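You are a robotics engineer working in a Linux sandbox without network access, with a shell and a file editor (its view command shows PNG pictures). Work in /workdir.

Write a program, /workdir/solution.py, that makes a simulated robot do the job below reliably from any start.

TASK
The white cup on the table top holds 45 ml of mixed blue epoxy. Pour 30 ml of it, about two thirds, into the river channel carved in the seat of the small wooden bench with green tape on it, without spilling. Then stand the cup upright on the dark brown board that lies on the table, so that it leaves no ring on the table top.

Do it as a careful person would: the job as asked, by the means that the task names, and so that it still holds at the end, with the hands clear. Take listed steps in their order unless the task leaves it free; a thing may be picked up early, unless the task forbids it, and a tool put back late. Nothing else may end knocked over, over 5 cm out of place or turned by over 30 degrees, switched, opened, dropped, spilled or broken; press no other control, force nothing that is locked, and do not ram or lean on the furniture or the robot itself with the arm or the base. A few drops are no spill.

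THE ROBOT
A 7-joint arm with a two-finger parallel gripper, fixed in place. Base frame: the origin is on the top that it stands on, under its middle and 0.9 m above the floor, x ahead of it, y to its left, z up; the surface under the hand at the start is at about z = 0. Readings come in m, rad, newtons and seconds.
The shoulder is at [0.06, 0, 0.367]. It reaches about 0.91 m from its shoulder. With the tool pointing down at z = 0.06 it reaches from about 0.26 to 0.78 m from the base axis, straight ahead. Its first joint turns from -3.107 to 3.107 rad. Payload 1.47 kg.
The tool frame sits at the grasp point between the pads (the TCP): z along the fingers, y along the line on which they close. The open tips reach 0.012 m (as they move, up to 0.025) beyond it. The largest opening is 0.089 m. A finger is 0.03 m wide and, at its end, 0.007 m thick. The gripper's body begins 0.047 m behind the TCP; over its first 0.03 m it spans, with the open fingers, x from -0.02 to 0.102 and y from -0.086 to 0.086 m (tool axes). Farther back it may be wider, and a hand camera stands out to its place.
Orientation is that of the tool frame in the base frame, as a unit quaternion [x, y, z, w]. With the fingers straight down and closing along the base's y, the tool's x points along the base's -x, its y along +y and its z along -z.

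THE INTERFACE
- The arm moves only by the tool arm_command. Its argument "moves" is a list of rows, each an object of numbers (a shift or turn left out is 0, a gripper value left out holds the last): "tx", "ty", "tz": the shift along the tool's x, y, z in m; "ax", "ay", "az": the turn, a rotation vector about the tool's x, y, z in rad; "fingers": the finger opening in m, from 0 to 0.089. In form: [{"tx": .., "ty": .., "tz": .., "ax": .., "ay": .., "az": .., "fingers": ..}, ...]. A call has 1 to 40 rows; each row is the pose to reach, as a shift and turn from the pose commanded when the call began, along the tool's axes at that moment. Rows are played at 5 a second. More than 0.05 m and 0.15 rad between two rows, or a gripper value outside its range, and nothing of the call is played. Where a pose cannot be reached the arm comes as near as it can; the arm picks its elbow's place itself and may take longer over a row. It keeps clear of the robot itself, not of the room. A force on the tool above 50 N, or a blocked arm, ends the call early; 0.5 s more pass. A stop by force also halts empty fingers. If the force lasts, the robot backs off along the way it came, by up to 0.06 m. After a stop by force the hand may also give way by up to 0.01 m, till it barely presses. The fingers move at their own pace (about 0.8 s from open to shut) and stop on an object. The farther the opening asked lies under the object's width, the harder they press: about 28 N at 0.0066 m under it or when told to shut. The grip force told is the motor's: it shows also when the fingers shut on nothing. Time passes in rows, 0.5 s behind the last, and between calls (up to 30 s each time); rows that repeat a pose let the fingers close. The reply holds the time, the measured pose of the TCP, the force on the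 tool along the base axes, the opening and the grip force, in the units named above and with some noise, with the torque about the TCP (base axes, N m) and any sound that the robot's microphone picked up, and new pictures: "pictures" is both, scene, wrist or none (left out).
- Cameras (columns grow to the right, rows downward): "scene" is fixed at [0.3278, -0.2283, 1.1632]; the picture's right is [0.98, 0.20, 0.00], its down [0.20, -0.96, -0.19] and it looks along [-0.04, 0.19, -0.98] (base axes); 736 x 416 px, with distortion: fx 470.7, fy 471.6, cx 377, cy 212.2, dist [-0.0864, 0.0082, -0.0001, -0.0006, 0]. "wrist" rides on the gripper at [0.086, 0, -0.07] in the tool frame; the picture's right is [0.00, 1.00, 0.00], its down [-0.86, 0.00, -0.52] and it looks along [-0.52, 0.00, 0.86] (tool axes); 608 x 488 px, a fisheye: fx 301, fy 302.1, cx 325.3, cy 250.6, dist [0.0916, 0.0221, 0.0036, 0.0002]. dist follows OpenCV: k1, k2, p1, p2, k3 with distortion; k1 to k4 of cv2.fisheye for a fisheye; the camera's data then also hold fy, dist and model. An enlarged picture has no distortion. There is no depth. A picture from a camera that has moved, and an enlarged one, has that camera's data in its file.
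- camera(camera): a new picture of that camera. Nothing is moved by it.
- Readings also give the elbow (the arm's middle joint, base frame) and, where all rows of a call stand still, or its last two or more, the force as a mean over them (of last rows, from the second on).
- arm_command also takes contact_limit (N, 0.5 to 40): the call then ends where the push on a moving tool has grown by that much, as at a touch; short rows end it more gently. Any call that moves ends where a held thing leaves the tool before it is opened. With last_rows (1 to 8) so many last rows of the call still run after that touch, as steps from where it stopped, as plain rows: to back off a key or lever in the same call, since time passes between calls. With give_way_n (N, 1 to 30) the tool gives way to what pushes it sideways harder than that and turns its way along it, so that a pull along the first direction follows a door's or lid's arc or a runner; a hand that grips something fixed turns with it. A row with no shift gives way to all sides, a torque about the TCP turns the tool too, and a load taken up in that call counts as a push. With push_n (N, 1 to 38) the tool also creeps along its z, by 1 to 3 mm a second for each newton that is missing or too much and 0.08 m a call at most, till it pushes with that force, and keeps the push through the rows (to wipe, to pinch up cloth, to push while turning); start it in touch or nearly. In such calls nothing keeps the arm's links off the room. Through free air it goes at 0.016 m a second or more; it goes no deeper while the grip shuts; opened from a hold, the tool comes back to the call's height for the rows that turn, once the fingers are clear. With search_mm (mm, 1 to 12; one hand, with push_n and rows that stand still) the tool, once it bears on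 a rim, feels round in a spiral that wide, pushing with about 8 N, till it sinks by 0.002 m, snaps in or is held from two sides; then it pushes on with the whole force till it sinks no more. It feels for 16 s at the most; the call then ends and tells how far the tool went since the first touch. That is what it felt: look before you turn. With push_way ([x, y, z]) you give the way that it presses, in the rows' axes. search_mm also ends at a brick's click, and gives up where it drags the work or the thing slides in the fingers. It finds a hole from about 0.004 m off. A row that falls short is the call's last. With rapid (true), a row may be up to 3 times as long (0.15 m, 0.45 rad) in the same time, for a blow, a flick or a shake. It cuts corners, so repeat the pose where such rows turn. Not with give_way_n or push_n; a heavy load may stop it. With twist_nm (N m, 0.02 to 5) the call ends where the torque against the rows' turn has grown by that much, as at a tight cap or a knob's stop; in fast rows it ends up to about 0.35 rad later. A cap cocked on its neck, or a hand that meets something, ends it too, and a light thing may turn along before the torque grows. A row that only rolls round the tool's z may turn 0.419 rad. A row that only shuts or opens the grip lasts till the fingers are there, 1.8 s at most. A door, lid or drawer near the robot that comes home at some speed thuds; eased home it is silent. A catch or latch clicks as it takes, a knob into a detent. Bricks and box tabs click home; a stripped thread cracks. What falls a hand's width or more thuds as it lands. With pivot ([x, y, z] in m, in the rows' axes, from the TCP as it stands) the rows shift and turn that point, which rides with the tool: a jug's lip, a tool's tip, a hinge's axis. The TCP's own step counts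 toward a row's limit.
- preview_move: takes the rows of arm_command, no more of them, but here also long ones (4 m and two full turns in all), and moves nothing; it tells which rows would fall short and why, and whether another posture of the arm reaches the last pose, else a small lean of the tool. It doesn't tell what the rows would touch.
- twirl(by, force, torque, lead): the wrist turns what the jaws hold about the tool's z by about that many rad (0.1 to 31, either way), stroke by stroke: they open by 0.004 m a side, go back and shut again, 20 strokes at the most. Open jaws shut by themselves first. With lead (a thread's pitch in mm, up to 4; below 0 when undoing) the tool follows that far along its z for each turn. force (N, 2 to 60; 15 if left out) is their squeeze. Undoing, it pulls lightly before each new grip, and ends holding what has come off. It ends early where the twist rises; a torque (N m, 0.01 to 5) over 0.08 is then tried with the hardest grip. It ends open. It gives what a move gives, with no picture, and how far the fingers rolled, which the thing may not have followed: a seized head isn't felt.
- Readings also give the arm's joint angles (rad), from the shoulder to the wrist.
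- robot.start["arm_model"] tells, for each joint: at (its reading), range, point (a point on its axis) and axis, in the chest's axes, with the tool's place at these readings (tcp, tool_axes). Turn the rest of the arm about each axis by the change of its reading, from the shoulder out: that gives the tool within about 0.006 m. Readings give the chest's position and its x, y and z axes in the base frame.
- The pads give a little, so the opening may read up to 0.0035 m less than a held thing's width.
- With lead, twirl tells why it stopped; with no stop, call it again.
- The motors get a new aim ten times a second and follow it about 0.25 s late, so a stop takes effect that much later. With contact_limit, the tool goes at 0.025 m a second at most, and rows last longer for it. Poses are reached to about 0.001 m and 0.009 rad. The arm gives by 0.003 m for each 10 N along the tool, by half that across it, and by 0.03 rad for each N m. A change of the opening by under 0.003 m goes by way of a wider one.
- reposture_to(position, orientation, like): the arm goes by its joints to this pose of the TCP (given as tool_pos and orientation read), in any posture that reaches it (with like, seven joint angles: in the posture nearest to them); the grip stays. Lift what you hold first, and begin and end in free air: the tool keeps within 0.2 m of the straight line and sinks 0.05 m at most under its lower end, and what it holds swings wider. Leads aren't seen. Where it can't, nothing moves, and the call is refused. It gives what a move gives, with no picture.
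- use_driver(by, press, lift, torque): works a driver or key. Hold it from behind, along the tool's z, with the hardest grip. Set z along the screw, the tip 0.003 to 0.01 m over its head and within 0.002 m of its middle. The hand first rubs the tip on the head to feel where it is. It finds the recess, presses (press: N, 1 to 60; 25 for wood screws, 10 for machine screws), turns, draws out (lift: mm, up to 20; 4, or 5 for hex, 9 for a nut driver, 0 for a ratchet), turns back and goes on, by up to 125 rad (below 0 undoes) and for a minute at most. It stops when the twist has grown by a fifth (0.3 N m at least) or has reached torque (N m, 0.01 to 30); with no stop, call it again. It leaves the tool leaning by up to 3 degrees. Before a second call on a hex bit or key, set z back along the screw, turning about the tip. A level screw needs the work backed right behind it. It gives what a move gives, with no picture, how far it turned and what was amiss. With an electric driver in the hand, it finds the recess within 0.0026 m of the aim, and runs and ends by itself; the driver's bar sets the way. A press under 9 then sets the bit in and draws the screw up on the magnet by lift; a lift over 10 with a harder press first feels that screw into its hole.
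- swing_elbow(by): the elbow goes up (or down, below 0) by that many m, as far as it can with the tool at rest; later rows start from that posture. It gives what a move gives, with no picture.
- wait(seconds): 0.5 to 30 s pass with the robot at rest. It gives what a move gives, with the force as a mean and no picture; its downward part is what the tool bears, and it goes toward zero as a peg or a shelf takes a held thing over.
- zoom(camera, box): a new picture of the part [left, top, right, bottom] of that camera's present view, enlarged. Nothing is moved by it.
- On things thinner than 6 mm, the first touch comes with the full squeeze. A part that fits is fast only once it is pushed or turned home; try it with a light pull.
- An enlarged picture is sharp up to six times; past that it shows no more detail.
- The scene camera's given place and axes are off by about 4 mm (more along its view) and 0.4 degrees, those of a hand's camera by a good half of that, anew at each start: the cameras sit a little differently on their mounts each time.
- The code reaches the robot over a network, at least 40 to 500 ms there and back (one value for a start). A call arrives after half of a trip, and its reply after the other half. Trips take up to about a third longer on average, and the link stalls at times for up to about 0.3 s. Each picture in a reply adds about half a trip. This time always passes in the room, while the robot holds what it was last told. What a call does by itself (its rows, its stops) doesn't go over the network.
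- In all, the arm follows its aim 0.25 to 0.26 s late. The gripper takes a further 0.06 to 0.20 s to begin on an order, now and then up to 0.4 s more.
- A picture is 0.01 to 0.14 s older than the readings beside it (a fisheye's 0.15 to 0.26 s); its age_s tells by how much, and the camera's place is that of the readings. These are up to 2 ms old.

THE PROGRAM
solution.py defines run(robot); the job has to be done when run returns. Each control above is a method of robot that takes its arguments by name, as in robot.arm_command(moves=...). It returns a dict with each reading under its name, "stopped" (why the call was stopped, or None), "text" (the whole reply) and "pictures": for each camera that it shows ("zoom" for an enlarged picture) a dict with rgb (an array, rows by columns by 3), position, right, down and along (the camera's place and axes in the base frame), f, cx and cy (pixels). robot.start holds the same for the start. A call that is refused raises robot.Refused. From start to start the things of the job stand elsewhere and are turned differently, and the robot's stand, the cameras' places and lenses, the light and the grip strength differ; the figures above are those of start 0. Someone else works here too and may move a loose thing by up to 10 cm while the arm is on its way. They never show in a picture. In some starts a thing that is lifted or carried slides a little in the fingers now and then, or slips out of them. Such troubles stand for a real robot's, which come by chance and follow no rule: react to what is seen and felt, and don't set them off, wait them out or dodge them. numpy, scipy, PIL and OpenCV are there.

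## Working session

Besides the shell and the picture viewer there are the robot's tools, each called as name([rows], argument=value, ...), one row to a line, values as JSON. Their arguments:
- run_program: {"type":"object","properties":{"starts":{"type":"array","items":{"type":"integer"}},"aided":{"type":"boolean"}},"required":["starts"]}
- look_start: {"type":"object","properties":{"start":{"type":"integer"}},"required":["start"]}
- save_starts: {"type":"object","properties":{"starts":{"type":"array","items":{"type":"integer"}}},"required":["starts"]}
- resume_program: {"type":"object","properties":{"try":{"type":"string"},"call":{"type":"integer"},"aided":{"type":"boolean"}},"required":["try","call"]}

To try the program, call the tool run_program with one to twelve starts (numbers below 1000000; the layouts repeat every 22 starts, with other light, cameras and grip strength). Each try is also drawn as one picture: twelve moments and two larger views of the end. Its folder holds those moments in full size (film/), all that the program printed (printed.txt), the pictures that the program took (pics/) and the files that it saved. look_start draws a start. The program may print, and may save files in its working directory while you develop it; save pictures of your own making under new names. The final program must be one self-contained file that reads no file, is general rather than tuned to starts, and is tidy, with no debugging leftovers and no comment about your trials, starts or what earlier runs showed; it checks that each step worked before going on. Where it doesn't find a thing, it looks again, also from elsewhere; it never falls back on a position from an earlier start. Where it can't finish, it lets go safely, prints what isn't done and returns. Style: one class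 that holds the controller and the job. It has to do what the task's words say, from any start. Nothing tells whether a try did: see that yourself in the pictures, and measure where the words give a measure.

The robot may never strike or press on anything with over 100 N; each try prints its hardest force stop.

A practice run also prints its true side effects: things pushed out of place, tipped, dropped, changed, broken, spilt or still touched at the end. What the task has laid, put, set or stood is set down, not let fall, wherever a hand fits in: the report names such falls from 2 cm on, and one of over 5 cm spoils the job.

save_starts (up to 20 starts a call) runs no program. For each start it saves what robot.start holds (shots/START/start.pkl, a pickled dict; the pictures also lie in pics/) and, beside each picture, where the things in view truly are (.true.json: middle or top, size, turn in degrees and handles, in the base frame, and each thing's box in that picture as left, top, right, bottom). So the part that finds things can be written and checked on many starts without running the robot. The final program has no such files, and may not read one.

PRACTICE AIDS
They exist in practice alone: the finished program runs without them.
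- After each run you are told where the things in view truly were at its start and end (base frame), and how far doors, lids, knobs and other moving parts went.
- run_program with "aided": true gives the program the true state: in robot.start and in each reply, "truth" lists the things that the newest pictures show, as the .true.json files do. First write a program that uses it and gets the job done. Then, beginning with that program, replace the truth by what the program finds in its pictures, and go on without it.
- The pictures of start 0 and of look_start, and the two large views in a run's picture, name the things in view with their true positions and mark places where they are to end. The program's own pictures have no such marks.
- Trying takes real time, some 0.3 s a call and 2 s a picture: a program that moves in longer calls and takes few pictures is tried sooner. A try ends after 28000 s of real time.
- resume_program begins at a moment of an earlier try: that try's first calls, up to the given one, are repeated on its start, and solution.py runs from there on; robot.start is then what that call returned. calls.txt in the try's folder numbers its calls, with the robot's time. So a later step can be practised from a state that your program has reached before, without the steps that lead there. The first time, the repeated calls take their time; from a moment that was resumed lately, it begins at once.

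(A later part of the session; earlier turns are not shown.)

View /workdir/out/a.png

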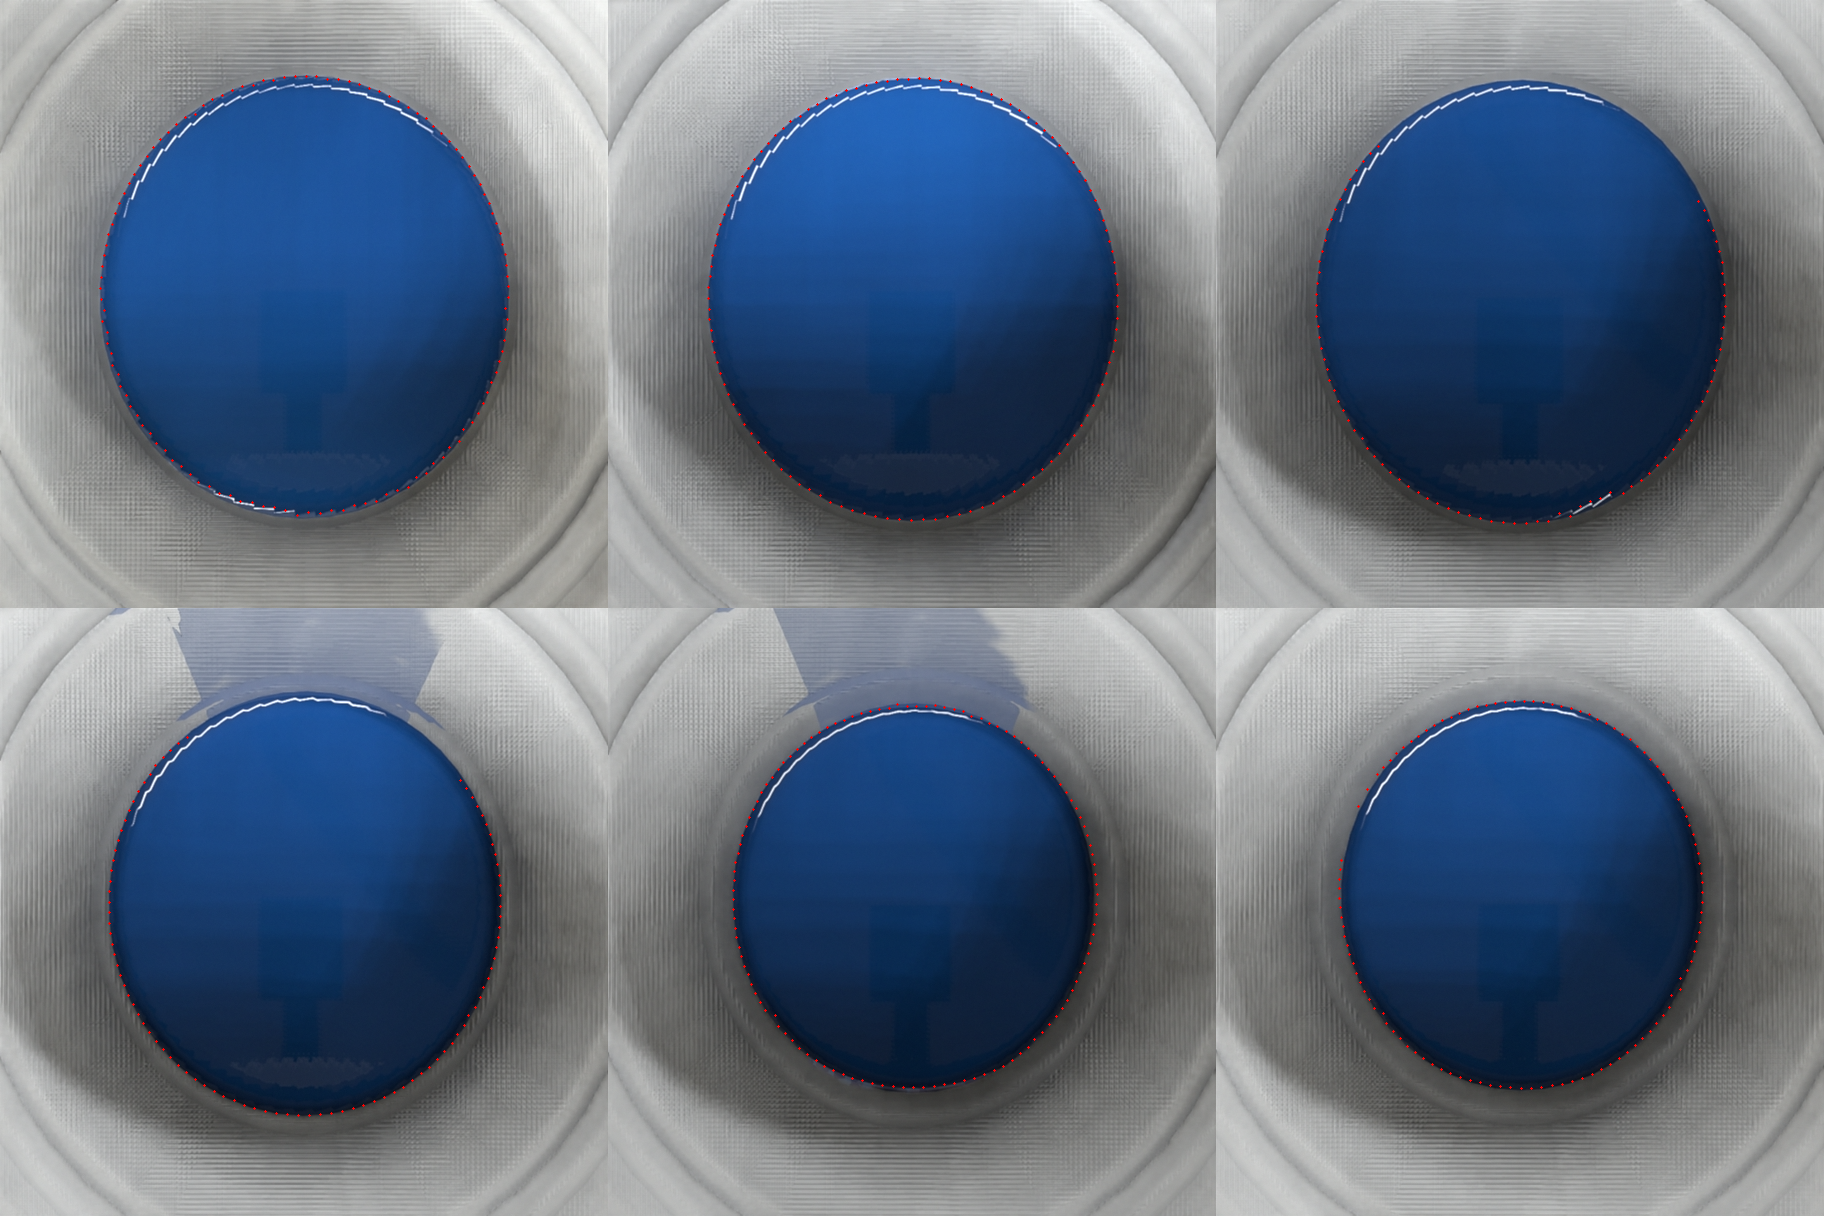

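```bash
cd /workdir && ls && cat build.sh && wc -l src/* && cat src/a_head* src/b_geom*
```

```text
build.sh
dev
out
pics
runs
shots
solution.py
src
start0
#!/bin/bash
# build.sh [dev file ...]
cd /workdir; cat src/a_head.py src/b_geom.py src/c_vision.py src/c_fine.py src/d_class.py src/e_plan.py src/f_job.py "$@" > solution.py; python3 -B -c "import solution"
   73 src/a_head.py
  250 src/b_geom.py
  184 src/c_fine.py
  215 src/c_vision.py
  206 src/d_class.py
  165 src/e_plan.py
  234 src/f_job.py
 1327 total
"""Pour 30 ml of epoxy into the bench's river channel, then stand the cup on the dark board."""

import cv2
import numpy as np
from scipy import fft, ndimage
from scipy.optimize import least_squares
from scipy.spatial.transform import Rotation, Slerp

# Lengths are in m, angles in rad and volumes in ml. A place on the table is (x, y, yaw).
UP = np.array([0.0, 0.0, 1.0])
DEG = np.pi / 180

# The cup. Its frame has the origin under the middle of its foot and z along its axis.
CUP_HEIGHT, RIM_RADIUS, FOOT_RADIUS, TAPER = 0.094, 0.0436, 0.028, 0.16
FULL_ML, POUR_ML = 45.0, 30.0
# Height and radius of the epoxy's surface in the full cup, and how they change with each ml.
POOL_FULL, POOL_PER_ML = np.array([0.02, 0.02955]), np.array([0.000385, 0.000058])
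# Edges (+) and plain bands (-) on the rim: tenths of a mm inside its outer edge, and a weight.
RIM_EDGES = ((0, 0.5), (24, 0.5), (38, -0.4), (48, 0.4), (62, -0.4))

# The bench and the board. Their frames have the origin in the middle and x along the length.
SEAT_HALF, SEAT_HEIGHT = np.array([0.148, 0.072]), 0.2
CHANNEL = np.array([(-0.126, -0.071), (-0.104, -0.041), (-0.076, -0.019), (-0.041, -0.003),
                    (-0.002, 0.007), (0.029, -0.004), (0.054, -0.028), (0.074, -0.051),
                    (0.089, -0.071)])
CHANNEL_HALF, CHANNEL_DEPTH = 0.018, 0.0095
BOARD_HALF, BOARD_HEIGHT = np.array([0.177, 0.0365]), 0.019

# The grip: the pads' upper edges meet the cup's wall well below the rim, which would crack.
GRIP_HEIGHT = 0.071
GRIP_IN_TOOL = np.array([0.015, 0.0, 0.007])
OPEN, SHUT = 0.089, 0.072
STANDOFF = 0.075
CARRY_HEIGHT = 0.255
CLEAR_HEIGHT = 0.355

# The pour: the tilt at which so many ml stay in the cup after a dwell of so many seconds.
LEFT_ML, TILTS = (6, 11, 15, 20, 26, 33, 45), np.array([83, 80, 78, 76, 74, 72, 68]) * DEG
DWELL = 8
AIM_TILT, LAST_TILT = 45 * DEG, 83 * DEG
TOLERANCE_ML = 1.0

# The robot as rows of balls: (joint, from, to, radius), from the shoulder with all joints at zero.
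LINKS = (
    (0, (0, 0, -0.22), (0, 0, 0), 0.06),
    (1, (0, 0.085, 0), (0, 0.085, 0.12), 0.05),
    (2, (0, 0, 0.13), (0.0525, 0, 0.293), 0.055),
    (2, (0.0525, -0.07, 0.293), (0.0525, -0.07, 0.293), 0.055),
    (3, (-0.025, -0.07, 0.37), (-0.025, -0.07, 0.37), 0.05),
    (3, (-0.025, 0, 0.37), (-0.025, 0, 0.48), 0.05),
    (4, (-0.025, -0.04, 0.53), (-0.025, -0.065, 0.58), 0.036),
    (5, (-0.025, -0.055, 0.6355), (-0.025, 0.012, 0.6355), 0.048),
    (5, (-0.063, 0, 0.63), (-0.063, 0, 0.63), 0.05),
    (5, (-0.101, 0, 0.625), (-0.101, 0, 0.72), 0.049),
)
# The hand as balls in the tool frame: (x, y, z, radius).
HAND = np.array([(0, 0, -0.08, 0.04), (0, 0, -0.12, 0.044), (0.086, 0, -0.075, 0.027),
                 (0.06, 0, -0.11, 0.025)]
                + [(0, side * y, z, r) for side in (-1, 1) for y, z, r in
                   ((0.046, 0.002, 0.017), (0.054, -0.025, 0.02), (0.066, -0.052, 0.022),
                    (0.05, -0.08, 0.022))])
CUP_BALLS = np.array([(0, 0, 0.034, 0.034), (0, 0, 0.066, 0.04)]
                     + [(r * np.cos(a), r * np.sin(a), z, 0.002)
                        for r, z in ((FOOT_RADIUS, 0.002), (RIM_RADIUS, CUP_HEIGHT))
                        for a in np.arange(8) * np.pi / 4])
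MOUTH = (0, 0, CUP_HEIGHT, 0.037)
# The robot's own stand: a plate (middle, half sizes, top) and a mast with a box on top.
PLATE = ((-0.012, 0.04, 0.0), (0.14, 0.172), 0.1)
MAST = (-0.107, 0.169)
STRAIGHT_ELBOW, WRIST_LENGTH, WRIST_REACH = 0.4, 0.247, 0.72

# The space over the table in which other things may lie, as a grid of cells.
ROOM_CORNER, ROOM_CELL, ROOM_SHAPE = np.array([-0.4, -1.0, 0.005]), 0.0125, (124, 161, 20)


# ---------------------------------------------------------------- geometry

def wrap(angle):
    return (angle + np.pi) % (2 * np.pi) - np.pi


def heading(angle):
    """Level unit vectors at these angles from x."""
    angle = np.asarray(angle, float)
    return np.stack([np.cos(angle), np.sin(angle), np.zeros_like(angle)], -1)


def turn(vectors):
    """Rotation matrices of an array of rotation vectors."""
    vectors = np.asarray(vectors, float)
    return Rotation.from_rotvec(vectors.reshape(-1, 3)).as_matrix().reshape(*vectors.shape, 3)


def about_z(angle):
    return turn(np.asarray(angle, float)[..., None] * UP)


def rotate(matrices, vectors):
    return (matrices @ np.asarray(vectors)[..., None])[..., 0]


def on_thing(place, local, height):
    """Base frame points of points (x, y) in the frame of a thing at this place."""
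    c, s = np.cos(place[2]), np.sin(place[2])
    x, y = np.asarray(local)[..., 0], np.asarray(local)[..., 1]
    return np.stack([place[0] + c * x - s * y, place[1] + s * x + c * y, height + 0 * x], -1)


def in_thing(place, points):
    """The x and y of base frame points in the frame of a thing at this place."""
    c, s = np.cos(place[2]), np.sin(place[2])
    dx, dy = points[..., 0] - place[0], points[..., 1] - place[1]
    return c * dx + s * dy, c * dy - s * dx


def box_distance(points, place, half, top):
    """Signed distance from a box that stands on the table."""
    x, y = in_thing(place, points)
    out = np.stack([abs(x) - half[0], abs(y) - half[1], points[..., 2] - top])
    return np.sqrt((np.maximum(out, 0) ** 2).sum(0)) + np.minimum(out.max(0), 0)


def post_distance(points, middle, radius, bottom, top):
    """Signed distance from an upright cylinder."""
    side = np.hypot(points[..., 0] - middle[0], points[..., 1] - middle[1]) - radius
    end = np.maximum(points[..., 2] - top, bottom - points[..., 2])
    return np.hypot(np.maximum(side, 0), np.maximum(end, 0)) + np.minimum(np.maximum(side, end), 0)


def steps(reach, step):
    return np.arange(-round(reach / step), round(reach / step) + 1) * step


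def grid(half, step):
    """Points (x, y) that cover a rectangle about the origin, as rows by columns by 2."""
    return np.stack(np.meshgrid(steps(half[0], step), steps(half[1], step)), -1)


def ring(radius, height, count=48):
    return radius * heading(np.arange(count) * 2 * np.pi / count) + height * UP


def outline(half):
    """Points (x, y) round a rectangle about the origin, and the outward normal at each."""
    points, normals = [], []
    for normal in np.array([(1, 0), (0, 1), (-1, 0), (0, -1)]):
        along = abs(normal[::-1])
        points.append(normal * half + steps(half @ along - 0.006, 0.006)[:, None] * along)
        normals.append(normal + 0 * points[-1])
    return np.vstack(points), np.vstack(normals)


def pool_of(volume):
    """Height and radius of the epoxy's surface in the upright cup."""
    return POOL_FULL + POOL_PER_ML * (volume - FULL_ML)


def along_channel(share):
    """Point and direction of the channel's middle line, at a share of its length."""
    run = np.r_[0, np.cumsum(np.linalg.norm(np.diff(CHANNEL, axis=0), axis=1))]

    def point(s):
        return np.stack([np.interp(s, run / run[-1], column) for column in CHANNEL.T], -1)

    way = point(share + 0.04) - point(share - 0.04)
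    return point(share), np.arctan2(way[..., 1], way[..., 0])


def channel_distance(local):
    """Distance of points of the seat from the channel's middle line."""
    offsets, runs = local[..., None, :] - CHANNEL[:-1], np.diff(CHANNEL, axis=0)
    share = np.clip((offsets * runs).sum(-1) / (runs ** 2).sum(-1), 0, 1)
    return np.linalg.norm(offsets - share[..., None] * runs, axis=-1).min(-1)


def shortfall(value, enough):
    """0 where a margin is enough, rising to 1 where it is nil."""
    return np.maximum(1 - value / enough, 0) ** 2


# ---------------------------------------------------------------- the arm's kinematics

def link_frames(arm, joints):
    """For rows of joint angles: each link's rotation and shift, and the joints' axes and points."""
    rotation = np.broadcast_to(np.eye(3), (len(joints), 3, 3))
    shift = np.zeros((len(joints), 3))
    frames, axes, points = [], [], []
    for axis, point, angle in zip(arm["axes"], arm["points"], joints.T):
        axes.append(rotation @ axis)
        points.append(rotation @ point + shift)
        cross = np.cross(np.eye(3), axis)
        angle = angle[:, None, None]
        rotation = rotation @ (np.eye(3) + np.sin(angle) * cross
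                               + (1 - np.cos(angle)) * (cross @ cross))
        shift = points[-1] - rotation @ point
        frames.append((rotation, shift))
    return frames, np.stack(axes, 1), np.stack(points, 1)


def read_arm(start):
    """The arm's axes, tool and balls with all joints at zero, in the base frame."""
    model = start["arm_model"]
    axes = np.array(model["axis"])
    chest = np.array(start["chest position"])
    arm = {"axes": axes / np.linalg.norm(axes, axis=1, keepdims=True),
           "points": np.array(model["point"]) + chest}
    frames, axes, points = link_frames(arm, -np.array([model["at"]]))
    rotation, shift = frames[-1][0][0], frames[-1][1][0]
    tool = Rotation.from_matrix(np.array(model["tool_axes"]).T).as_matrix()
    balls = np.array([(joint, *(points[0, 0] + middle), radius) for joint, a, b, radius in LINKS
                      for middle in np.linspace(a, b, 1 + int(np.ceil(
                          np.linalg.norm(np.subtract(a, b)) / 0.055)))])
    return {"axes": axes[0], "points": points[0], "limits": np.array(model["range"]),
            "tcp": rotation @ (model["tcp"] + chest) + shift, "tool": rotation @ tool,
            "owner": balls[:, 0].astype(int), "balls": balls[:, 1:]}


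def tool_pose(arm, joints):
    rotation, shift = link_frames(arm, joints)[0][-1]
    return rotation @ arm["tcp"] + shift, rotation @ arm["tool"]


def step_toward(arm, joints, position, orientation, damping=1e-5):
    """The least joint motion toward tool poses, as the arm makes it, and the error before it."""
    frames, axes, points = link_frames(arm, joints)
    rotation, shift = frames[-1]
    tcp = rotation @ arm["tcp"] + shift
    off = orientation @ (rotation @ arm["tool"]).transpose(0, 2, 1)
    twist = np.stack([off[:, 2, 1] - off[:, 1, 2], off[:, 0, 2] - off[:, 2, 0],
                      off[:, 1, 0] - off[:, 0, 1]], 1) / 2
    angle = np.arctan2(np.linalg.norm(twist, axis=1), (np.trace(off, axis1=1, axis2=2) - 1) / 2)
    twist *= (angle / np.maximum(np.sin(angle), 1e-9))[:, None]
    error = np.concatenate([position - tcp, twist], 1)
    effect = np.concatenate([np.cross(axes, tcp[:, None] - points), axes], 2)
    normal = effect.transpose(0, 2, 1) @ effect + damping * np.eye(6)
    motion = (effect @ np.linalg.solve(normal, error[..., None]))[..., 0]
    return np.clip(motion, -0.4, 0.4), np.linalg.norm(error[:, :3], axis=1) + 0.15 * angle


def body_balls(arm, joints, hand):
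    """Middles of the links' balls, then of the hand's, for rows of joint angles; and the radii."""
    frames = link_frames(arm, joints)[0]
    in_zero = np.vstack([arm["balls"][:, :3], arm["tcp"] + hand[:, :3] @ arm["tool"].T])
    owner = np.r_[arm["owner"], np.full(len(hand), 6)]
    middles = [in_zero[owner == joint] @ rotation.transpose(0, 2, 1) + shift[:, None]
               for joint, (rotation, shift) in enumerate(frames)]
    return np.concatenate(middles, 1), np.r_[arm["balls"][:, 3], hand[:, 3]]


# ---------------------------------------------------------------- poses of the cup and the tool
# A hold is the tool's (position, orientation) in the cup's frame. A path is (positions,
# orientations), with one row for each candidate and one column for each step.

def hold_at(pitch):
    """The hold with the fingers pointing this far below level and the camera above the cup."""
    c, s = np.cos(pitch), np.sin(pitch)
    orientation = np.array([[s, 0, c], [0, -1, 0], [c, 0, -s]])
    return GRIP_HEIGHT * UP - orientation @ GRIP_IN_TOOL, orientation


def tool_for(hold, foot, attitude):
    return foot + attitude @ hold[0], attitude @ hold[1]


def hand_with_cup(hold, balls=CUP_BALLS):
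    return np.vstack([HAND, np.column_stack([(balls[:, :3] - hold[0]) @ hold[1], balls[:, 3]])])


def join(*paths):
    return tuple(np.concatenate(parts, 1) for parts in zip(*paths))


def backward(path):
    return path[0][:, ::-1], path[1][:, ::-1]


def lift_path(hold, foot, facing, heights):
    """The upright cup, at each of these heights over its foot's place."""
    feet = foot[:, None] * (1, 1, 0) + np.asarray(heights)[:, None] * UP
    return tool_for(hold, feet, about_z(facing[:, None] + 0 * feet[..., 0]))


def leave_path(hold, foot, facing):
    """The open hand, from round the standing cup, back along its fingers and then up."""
    position, orientation = tool_for(hold, foot, about_z(facing))
    back = position[:, None] - orientation[:, None, :, 2] * np.linspace(0, STANDOFF, 3)[:, None]
    rise = np.linspace(0, 1, 6)[1:, None] * (CLEAR_HEIGHT - back[:, -1:, 2:]) * UP
    positions = np.concatenate([back, back[:, -1:] + rise], 1)
    return positions, np.repeat(orientation[:, None], positions.shape[1], 1)


def carry_path(hold, shoulder, foot, facing, to_foot, to_facing, steps=14):
    """The upright cup, on an arc round the robot from one place to each of some others."""
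    share = np.linspace(0, 1, steps + 1)[1:]

    def polar(point):
        x, y = point[..., 0] - shoulder[0], point[..., 1] - shoulder[1]
        return np.hypot(x, y), np.arctan2(y, x)

    def blend(a, b):
        return a + (b - a)[:, None] * share

    (radius, bearing), (to_radius, to_bearing) = polar(foot), polar(to_foot)
    bearings = blend(bearing, to_bearing)
    across = wrap(facing - bearing)
    facings = bearings + blend(across, across + wrap(to_facing - to_bearing - across))
    feet = (shoulder * (1, 1, 0) + blend(radius, to_radius)[..., None] * heading(bearings)
            + blend(foot[2], to_foot[:, 2])[..., None] * UP)
    return tool_for(hold, feet, about_z(facings))


def tilt_path(hold, target, way, facing, tilts):
    """The cup tipped toward `way` by each tilt, its lip over the target and as low as is safe."""
    tilts = np.asarray(tilts, float)
    attitude = (turn(heading(way + np.pi / 2)[:, None] * tilts[:, None])
                @ about_z(facing)[:, None])
    lip = RIM_RADIUS * heading(way - facing) + CUP_HEIGHT * UP
    balls = np.vstack([np.column_stack([hold[0] + HAND[:, :3] @ hold[1].T, HAND[:, 3]]), CUP_BALLS])
    lowest = (attitude[..., 2, :] @ balls[:, :3].T - balls[:, 3]).min(-1)
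    gap = np.interp(tilts, (0, 50 * DEG), (CARRY_HEIGHT - SEAT_HEIGHT, 0.018))
    foot = target[:, None] - rotate(attitude, lip[:, None])
    foot[..., 2] = SEAT_HEIGHT + gap - lowest
    return tool_for(hold, foot, attitude)
```

```bash
cd /workdir && cat src/c_vision* src/c_fine*
```

```text
# ---------------------------------------------------------------- pictures
# A view is a camera's picture with "log" (its colours' logarithms) and "clear" (1 where the
# robot and what it holds do not block the sight).

def camera_axes(view):
    return np.array([view["right"], view["down"], view["along"]], float)


def focal(view):
    return np.array([view["f"], view.get("fy", view["f"])], float)


def project(view, points):
    """Pixels of base frame points."""
    seen = (points - view["position"]) @ camera_axes(view).T
    if view.get("model") == "fisheye":
        side = np.hypot(seen[..., 0], seen[..., 1]) + 1e-12
        angle = np.arctan2(side, seen[..., 2])
        bent = angle * np.polyval(np.r_[view["dist"][::-1], 1], angle ** 2)
        flat = seen[..., :2] * (bent / side)[..., None]
    else:
        flat = seen[..., :2] / np.maximum(seen[..., 2:], 1e-3)
        if view.get("dist") is not None:
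            k1, k2, _, _, k3 = view["dist"]
            square = np.minimum((flat ** 2).sum(-1, keepdims=True), 2.0)
            flat = flat * np.polyval([k3, k2, k1, 1], square)
    return flat * focal(view) + (view["cx"], view["cy"])


def rays(view, pixels):
    """Unit directions, in the base frame, of pixels."""
    flat = ((pixels - (view["cx"], view["cy"])) / focal(view)).reshape(-1, 1, 2)
    if view.get("model") == "fisheye":
        flat = cv2.fisheye.undistortPoints(flat, np.eye(3), np.array(view["dist"], float))
    elif view.get("dist") is not None:
        flat = cv2.undistortPoints(flat, np.eye(3), np.array(view["dist"], float))
    flat = flat.reshape(pixels.shape)
    ways = np.concatenate([flat, np.ones_like(flat[..., :1])], -1) @ camera_axes(view)
    return ways / np.linalg.norm(ways, axis=-1, keepdims=True)


def blocked(eye, ways, middles, radii):
    """Which lines of sight from the eye pass through one of the balls."""
    offsets = middles - eye
    distance = np.linalg.norm(offsets, axis=-1)
    outside = distance > radii + 0.012
    cone = np.sqrt(1 - (radii[outside] / distance[outside]) ** 2)
    return (ways @ (offsets[outside] / distance[outside, None]).T > cone).any(-1)


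def make_view(picture, middles, radii):
    view = dict(picture, position=np.array(picture["position"], float))
    height, width = picture["rgb"].shape[:2]
    pixels = np.stack(np.meshgrid(np.linspace(1.5, width - 2.5, width // 4),
                                  np.linspace(1.5, height - 2.5, height // 4)), -1)
    clear = ~blocked(view["position"], rays(view, pixels), middles, radii + 0.004)
    view["clear"] = cv2.resize(clear.astype(np.float32), (width, height))
    view["clear"][picture["rgb"].max(-1) < 3] = 0
    view["log"] = np.log(picture["rgb"].astype(np.float32) + 8)
    return view


def sample(view, image, points):
    """An image of this view, read where the points (rows by columns by 3) show; 0 outside it."""
    pixels = project(view, points).astype(np.float32)
    return cv2.remap(image, pixels[..., 0], pixels[..., 1], cv2.INTER_LINEAR)


def visible(view, points):
    return sample(view, view["clear"], points) > 0.99


def blur(image, sigma):
    return cv2.GaussianBlur(image, (0, 0), sigma)


def ramp(value, low, high):
    return np.clip((value - low) / (high - low), 0, 1)


def box_round(view, points):
    """The part of the picture that shows these points, or None where they lie outside it."""
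    pixels = project(view, points).reshape(-1, 2)
    size = np.array(view["rgb"].shape[1::-1])
    low, high = np.maximum(pixels.min(0), 0), np.minimum(pixels.max(0), size - 1)
    return [int(v) for v in (*low, *high)] if (high - low).min() > 20 else None


def colours(view):
    """Lightness, warmth (red over blue) and yellowness, against the white of the table top."""
    log = blur(view["log"], 0.7)
    light, spread = log.mean(-1), np.ptp(log, axis=-1)
    plain = (view["clear"] > 0.99) & (spread < 0.22) & (log.max(-1) < np.log(258))
    plain |= not plain.any()
    white = np.median(log[plain & (light >= np.percentile(light[plain], 90) - 0.3)], 0)
    red, green, blue = np.moveaxis(log - white.astype(np.float32), -1, 0)
    return (red + green + blue) / 3, red - blue, green - blue


# ---------------------------------------------------------------- finding things on the table

def search_table(view, height, images, shapes, judge, yaws):
    """The best place for a flat shape at this height, and its score.

    `shapes` gives masks for points in the thing's frame. `judge` scores the images' means
    under them, and gets the share of the first mask that is in sight.
    """
    plane = on_thing((0.5, 0, 0), grid((0.75, 0.95), 0.007), height)
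    patch = grid((0.2, 0.2), 0.007)
    size = [fft.next_fast_len(n + len(patch), True) for n in plane.shape[:2]]
    middle = tuple(slice(len(patch) // 2, len(patch) // 2 + n) for n in plane.shape[:2])
    seen = visible(view, plane).astype(np.float32)
    layers = fft.rfft2([sample(view, blur(image.astype(np.float32), 1), plane) * seen
                        for image in images] + [seen], size)
    best = (-np.inf, None)
    for yaw in yaws:
        masks = np.array(shapes(on_thing((0, 0, -yaw), -patch, 0)[..., :2]), np.float32)
        masks = fft.rfft2(masks / masks.sum((1, 2), keepdims=True), size)

        def spread(layer, mask):
            return fft.irfft2(layers[layer] * masks[mask], size)[middle]

        shares = [spread(-1, mask) for mask in range(len(masks))]
        score = judge(lambda layer, mask: spread(layer, mask) / np.maximum(shares[mask], 0.05),
                      shares[0])
        cell = np.unravel_index(score.argmax(), score.shape)
        best = max(best, (float(score[cell]), np.r_[plane[cell][:2], yaw]), key=lambda b: b[0])
    return best


def beyond(local, half):
    return (abs(local) - half).max(-1)


def spot_bench(view):
    """The rough place of the bench: a pale wooden seat with the darker channel in it."""
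    light, warm, yellow = colours(view)
    wood = ramp(warm, 0.15, 0.26) * ramp(light, -0.95, -0.7) * ramp(yellow, 0.03, 0.1)

    def shapes(local):
        out, off = beyond(local, SEAT_HALF), channel_distance(local)
        inside = out < -0.004
        return (inside, (out > 0.004) & (out < 0.02), inside & (off < CHANNEL_HALF),
                inside & (off > CHANNEL_HALF + 0.003) & (off < CHANNEL_HALF + 0.02))

    def judge(mean, share):
        channel = np.clip(mean(1, 3) - mean(1, 2), -0.2, 0.2)
        return (mean(0, 0) - 0.5 * mean(0, 1) + 2 * channel) * ramp(share, 0.2, 0.6)

    score, place = search_table(view, SEAT_HEIGHT, (wood, np.clip(light, -0.9, 0.3)), shapes, judge,
                                np.arange(0, 360, 5) * DEG)
    return place if score > 1.1 else None


def spot_board(view):
    """The rough place of the board: a dark brown strip on the white table."""
    light, warm, yellow = colours(view)
    brown = ramp(warm, 0.15, 0.28) * ramp(-light, 0.4, 0.6) * ramp(yellow, -0.04, 0.03)
    table = ramp(light, -0.6, -0.35) * (1 - ramp(warm, 0.15, 0.3))

    def shapes(local):
        out = beyond(local, BOARD_HALF)
        return out < -0.003, (out > 0.006) & (out < 0.025)

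    def judge(mean, share):
        return (mean(0, 0) - mean(0, 1)) * ramp(mean(1, 1), 0.1, 0.4) * ramp(share, 0.2, 0.6)

    score, place = search_table(view, BOARD_HEIGHT, (brown, table), shapes, judge,
                                np.arange(0, 180, 3) * DEG)
    return place if score > 0.7 else None


def spot_cup(view, volume, base):
    """The rough place of the cup's foot at this height: blue epoxy with white wall all round."""
    light, warm, _ = colours(view)
    level, radius = pool_of(volume)
    blue = (ramp(-warm, 0.25, 0.6) * view["clear"]).astype(np.float32)
    white = (ramp(light, -1.1, -0.7) * (1 - ramp(abs(warm), 0.15, 0.3))).astype(np.float32)
    _, _, stats, middles = cv2.connectedComponentsWithStats((blue > 0.5).astype(np.uint8))
    pool = np.vstack([ring(r * radius, level, 16) for r in (0.3, 0.6, 0.85)])
    wall = np.vstack([ring(radius + 0.008, level), ring(0.037, 0.08), ring(0.042, 0.09)])
    shifts = on_thing((0, 0, 0), grid((0.03, 0.03), 0.002), 0).reshape(-1, 1, 3)
    best = (0.45, None)
    for way in rays(view, middles)[1:][stats[1:, cv2.CC_STAT_AREA] > 25]:
        middle = view["position"] + way * (base + level - view["position"][2]) / min(way[2], -1e-3)
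        if np.hypot(*middle[:2]) > 1.1 or middle[0] < -0.2:
            continue
        feet = middle - level * UP + shifts
        to_eye = view["position"] - middle
        at_rim = pool + to_eye * (CUP_HEIGHT - level) / to_eye[2]
        open_pool = pool[np.hypot(at_rim[:, 0], at_rim[:, 1]) < RIM_RADIUS]
        if len(open_pool) < 12:
            continue
        on_pool = wall + to_eye * (level - wall[:, 2:]) / to_eye[2]
        open_wall = wall[np.hypot(on_pool[:, 0], on_pool[:, 1]) > radius + 0.004]
        whiteness = sample(view, white, feet + open_wall).mean(1)
        score = np.sqrt(sample(view, blue, feet + open_pool).mean(1)) * ramp(whiteness, 0.6, 1)
        best = max(best, (score.max(), feet[score.argmax(), 0]), key=lambda b: b[0])
    return best[1]


def clutter_heights(view, board):
    """For each pixel, how tall the thing may be that shows there: wood lies low, tools do not."""
    light, warm, yellow = colours(view)
    wooden = (warm > 0.15) & (yellow > 0.3 * warm) & (light > -1)
    tall = ~wooden & ((light < -1) | (np.ptp([warm, yellow, 0 * warm], axis=0) > 0.3))
    heights = np.float32(0.055 * wooden + 0.11 * tall)
    if board is not None:
        edge = on_thing(board, outline(BOARD_HALF + 0.008)[0], BOARD_HEIGHT / 2)
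        cv2.fillPoly(heights, [project(view, edge)[np.argsort(np.arctan2(*in_thing(board, edge)))]
                               .clip(-1e4, 1e4).astype(np.int32)], 0)
    speck = max(round(0.009 * view["f"] / view["position"][2]), 1)
    return ndimage.grey_dilation(ndimage.grey_opening(heights, speck), 2 * speck)


# ---------------------------------------------------------------- fitting outlines

def best_mix(response, step, patterns, amounts):
    """The mix of patterns of offsets that collects most response across an outline.

    `response` has a row for each point of the outline and a column for each offset. Also gives
    each point's column for that mix. What the outline leaves open stays near zero.
    """
    mixes = np.stack(np.meshgrid(*amounts), -1).reshape(-1, len(amounts))
    middle, scores = response.shape[1] // 2, -100 * np.linalg.norm(mixes, axis=1)
    for row, pattern in zip(response, patterns / step):
        scores += row.take(np.rint(mixes @ pattern).astype(int) + middle, mode="clip")
    mix = mixes[scores.argmax()]
    return mix, np.clip(np.rint(patterns @ mix / step).astype(int) + middle, 0, 2 * middle)


def fit_outline(view, place, points, normals, heights, respond):
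    """Move a guessed place until an outline lies on its edges in the picture.

    Gives the place, and for each point of the outline whether it is in sight and on an edge.
    """
    step, lever = 0.0005, 0.15
    local = points[:, None] + normals[:, None] * steps(0.05, step)[:, None]
    rows = np.arange(len(points))
    for reach, cell in ((0.024, 0.002), (0.004, 0.0005)):
        across = on_thing(place, local, heights[:, None])
        seen = ndimage.minimum_filter1d(visible(view, across), 13)
        response = respond(sample(view, blur(view["log"], 0.6), across)) * seen
        turning = (points[:, 0] * normals[:, 1] - points[:, 1] * normals[:, 0]) / lever
        mix, columns = best_mix(ndimage.gaussian_filter1d(response, 0.7 * cell / step), step,
                                np.column_stack([normals, turning]),
                                (steps(reach, cell), steps(reach, cell), steps(0.7 * reach, cell)))
        place = np.r_[on_thing(place, mix[:2], 0)[:2], place[2] + mix[2] / lever]
    return place, seen[rows, columns], ndimage.maximum_filter1d(response, 7)[rows, columns] > 0.45


def sides(profiles, width):
    """The mean of so many samples on the inner side of each offset, and on its outer side."""
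    means = ndimage.uniform_filter1d(profiles, width, 1)
    return np.roll(means, width // 2 + 1, 1), np.roll(means, -(width // 2 + 1), 1)


def fit_bench(view, place, least):
    """The bench's place from the edges of its seat and channel; None unless so many points fit."""
    points, normals = outline(SEAT_HALF)
    count = len(points)
    line, run = along_channel(np.linspace(0.08, 0.92, 35))
    for side in (-1, 1):
        outward = heading(run + side * np.pi / 2)[:, :2]
        points, normals = np.vstack([points, line + CHANNEL_HALF * outward]), np.vstack([normals, outward])

    def respond(log):
        inner, outer = sides(log[:count], 5)
        change = np.linalg.norm(inner - outer, axis=-1)
        seat = change / (change + 0.12) * ramp(inner[..., 0] - inner[..., 2], 0.12, 0.22)
        inner, outer = sides(log[count:], 13)
        paler = (outer - inner).mean(-1).clip(0)
        return np.vstack([seat, paler / (paler + 0.1) * ramp(outer[..., 0] - outer[..., 2], 0.12, 0.22)])

    place, seen, found = fit_outline(view, place, points, normals, np.full(len(points), SEAT_HEIGHT), respond)
    seat, channel = (found[part].sum() / max(seen[part].sum(), least / 2)
                     for part in (slice(count), slice(count, None)))
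    return place if seat > 0.5 and channel > 0.7 and found.sum() >= least else None


def fit_board(view, place, least):
    """The board's place from its outline against the table; None unless so many points fit."""
    points, normals = outline(BOARD_HALF)
    to_eye = rotate(about_z(-place[2]), view["position"] - on_thing(place, points, 0))
    heights = np.where((to_eye[:, :2] * normals).sum(1) > 0, 0.001, BOARD_HEIGHT)

    def respond(log):
        inner, outer = sides(log, 5)
        paler = (outer - inner)[..., 2].clip(0)
        inner, outer = (side[..., 0] - side[..., 2] for side in sides(log, 13))
        return paler / (paler + 0.25) * ramp(inner - outer, 0.04, 0.14)

    place, seen, found = fit_outline(view, place, points, normals, heights, respond)
    return place if found.sum() >= max(0.65 * seen.sum(), least) else None


def trace_ring(view, middle, attitude, radius, slack, respond):
    """Lines of sight to a nearly round edge near a guessed circle, its radius within the slack."""
    angles = np.arange(120) * 3 * DEG
    ways = heading(angles) @ attitude.T
    patterns = np.stack([np.cos(angles), np.sin(angles), 1 + 0 * angles, np.cos(2 * angles)], 1)
    step, offsets = 0.0001, steps(0.018, 0.0001)
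    for shift, cell, widen in ((0.012, 0.0008, 3), (0.0012, 0.0003, 1)):
        across = middle + ways[:, None] * (radius + offsets)[:, None]
        response = respond(across)
        mix, columns = best_mix(ndimage.gaussian_filter1d(response, widen), step, patterns, (
            steps(shift, cell), steps(shift, cell), steps(slack, cell), steps(slack / 2, cell)))
        middle = middle + attitude[:, :2] @ mix[:2]
    near = np.where(abs(np.arange(len(offsets)) - columns[:, None]) <= 7, response, 0)
    rows = np.flatnonzero(near.max(1) > 0.4)
    sights = across[rows, near[rows].argmax(1)] - view["position"]
    return sights / np.linalg.norm(sights, axis=1, keepdims=True)


def trace_pool(view, middle, attitude, radius, slack):
    """Lines of sight to the edge of the epoxy, where blue gives way to the paler wall."""
    log = blur(view["log"], 0.7)

    def respond(across):
        red, _, blue = np.moveaxis(sample(view, log, across), -1, 0)
        rise = ndimage.gaussian_filter1d(ndimage.grey_opening(red, (1, 15)), 1.2, order=1).clip(0)
        blueness = ndimage.maximum_filter1d(blue - red, 13)
        return (rise / (rise + 0.05) * ramp(np.roll(blueness, 8, 1), 0.4, 0.6)
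                * (1 - ramp(np.roll(blueness, -11, 1), 0.5, 0.7)))

    return trace_ring(view, middle, attitude, radius, slack, respond)


def trace_rim(view, middle, attitude):
    """Lines of sight to the rim's outer edge, known by the edges of the lip just inside it."""
    log = blur(view["log"], 0.8)

    def respond(across):
        slope = abs(ndimage.gaussian_filter1d(sample(view, log, across), 1.5, 1, order=1)).mean(-1)
        edges = slope / (slope + 0.01)
        return sum(weight * np.roll(edges, shift, 1) for shift, weight in RIM_EDGES)

    return trace_ring(view, middle, attitude, RIM_RADIUS, 0.005, respond)


def on_plane(eye, sights, point, normal):
    """Where lines of sight meet a plane, from that point of it."""
    return eye - point + sights * ((point - eye) @ normal / (sights @ normal))[:, None]


def fit_circle(points, radius):
    """The middle of a circle through points (x, y), and how many of them lie on it."""
    def misfit(middle):
        return np.linalg.norm(points - middle, axis=1) - radius

    middle = least_squares(misfit, np.zeros(2), loss="soft_l1", f_scale=0.0005, x_scale=0.001).x
    return middle, (abs(misfit(middle)) < 0.002).sum()


def fit_cup(eye, rim, pool, foot, attitude, volume):
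    """The cup's pose and content from sights of its rim and its epoxy; and the share that fits.

    The fingers press the cup slightly oval, which is fitted too.
    """
    def pose(x):
        turned = attitude @ turn([x[3], x[4], 0])
        return foot + x[:3] + (attitude - turned)[:, 2] * CUP_HEIGHT, turned

    def misfit(x):
        base, turned = pose(x)
        level, radius = pool_of(x[5])
        oval = (1, 1 - x[6])
        lip = on_plane(eye, rim, base + CUP_HEIGHT * turned[:, 2], turned[:, 2]) @ turned
        edge = on_plane(eye, pool, base + level * turned[:, 2], UP) @ turned
        return np.r_[np.linalg.norm(lip[:, :2] / oval, axis=1) - RIM_RADIUS,
                     np.linalg.norm(edge[:, :2] / oval, axis=1) - radius - TAPER * edge[:, 2]]

    x = np.r_[np.zeros(5), volume, 0.04]
    for loss in ("soft_l1", "cauchy"):
        x = least_squares(misfit, x, loss=loss, f_scale=0.00015, x_scale="jac", gtol=None).x
    close = abs(misfit(x)) < 0.0004
    return *pose(x), x[5], min(close[:len(rim)].sum(), close[len(rim):].sum()) / 120


def finger_offset(view, position, orientation):
    """How far to the side the picture puts the middle between the two fingers."""
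    side, along = np.meshgrid(steps(0.075, 0.00025), np.linspace(-0.02, 0.015, 30))
    points = position + np.stack([0.008 + 0 * side, side, along], -1) @ orientation.T
    dark = 1 - ramp(sample(view, blur(view["log"], 1), points).max(-1), np.log(50), np.log(100))
    edges = ndimage.gaussian_filter1d(dark, 2, order=1)
    shifts = np.arange(-64, 65)
    match = [-(edges * np.roll(edges[:, ::-1], shift, 1)).sum() for shift in shifts]
    return shifts[np.argmax(match)] * 0.00025 / 2


def pool_middle(view, expected, volume):
    """The bluest disc of the epoxy's size near where it is expected, in the held cup."""
    blue = ramp(view["log"][..., 2] - view["log"][..., 0], 0.4, 0.7).astype(np.float32)
    disc = np.vstack([ring(share * pool_of(volume)[1], 0, 16) for share in (0.4, 0.7, 0.95)])
    middles = expected + on_thing((0, 0, 0), grid((0.03, 0.03), 0.002), 0).reshape(-1, 1, 3)
    scores = sample(view, blue, middles + disc).mean(1)
    return middles[scores > scores.max() - 0.05].mean((0, 1))
```

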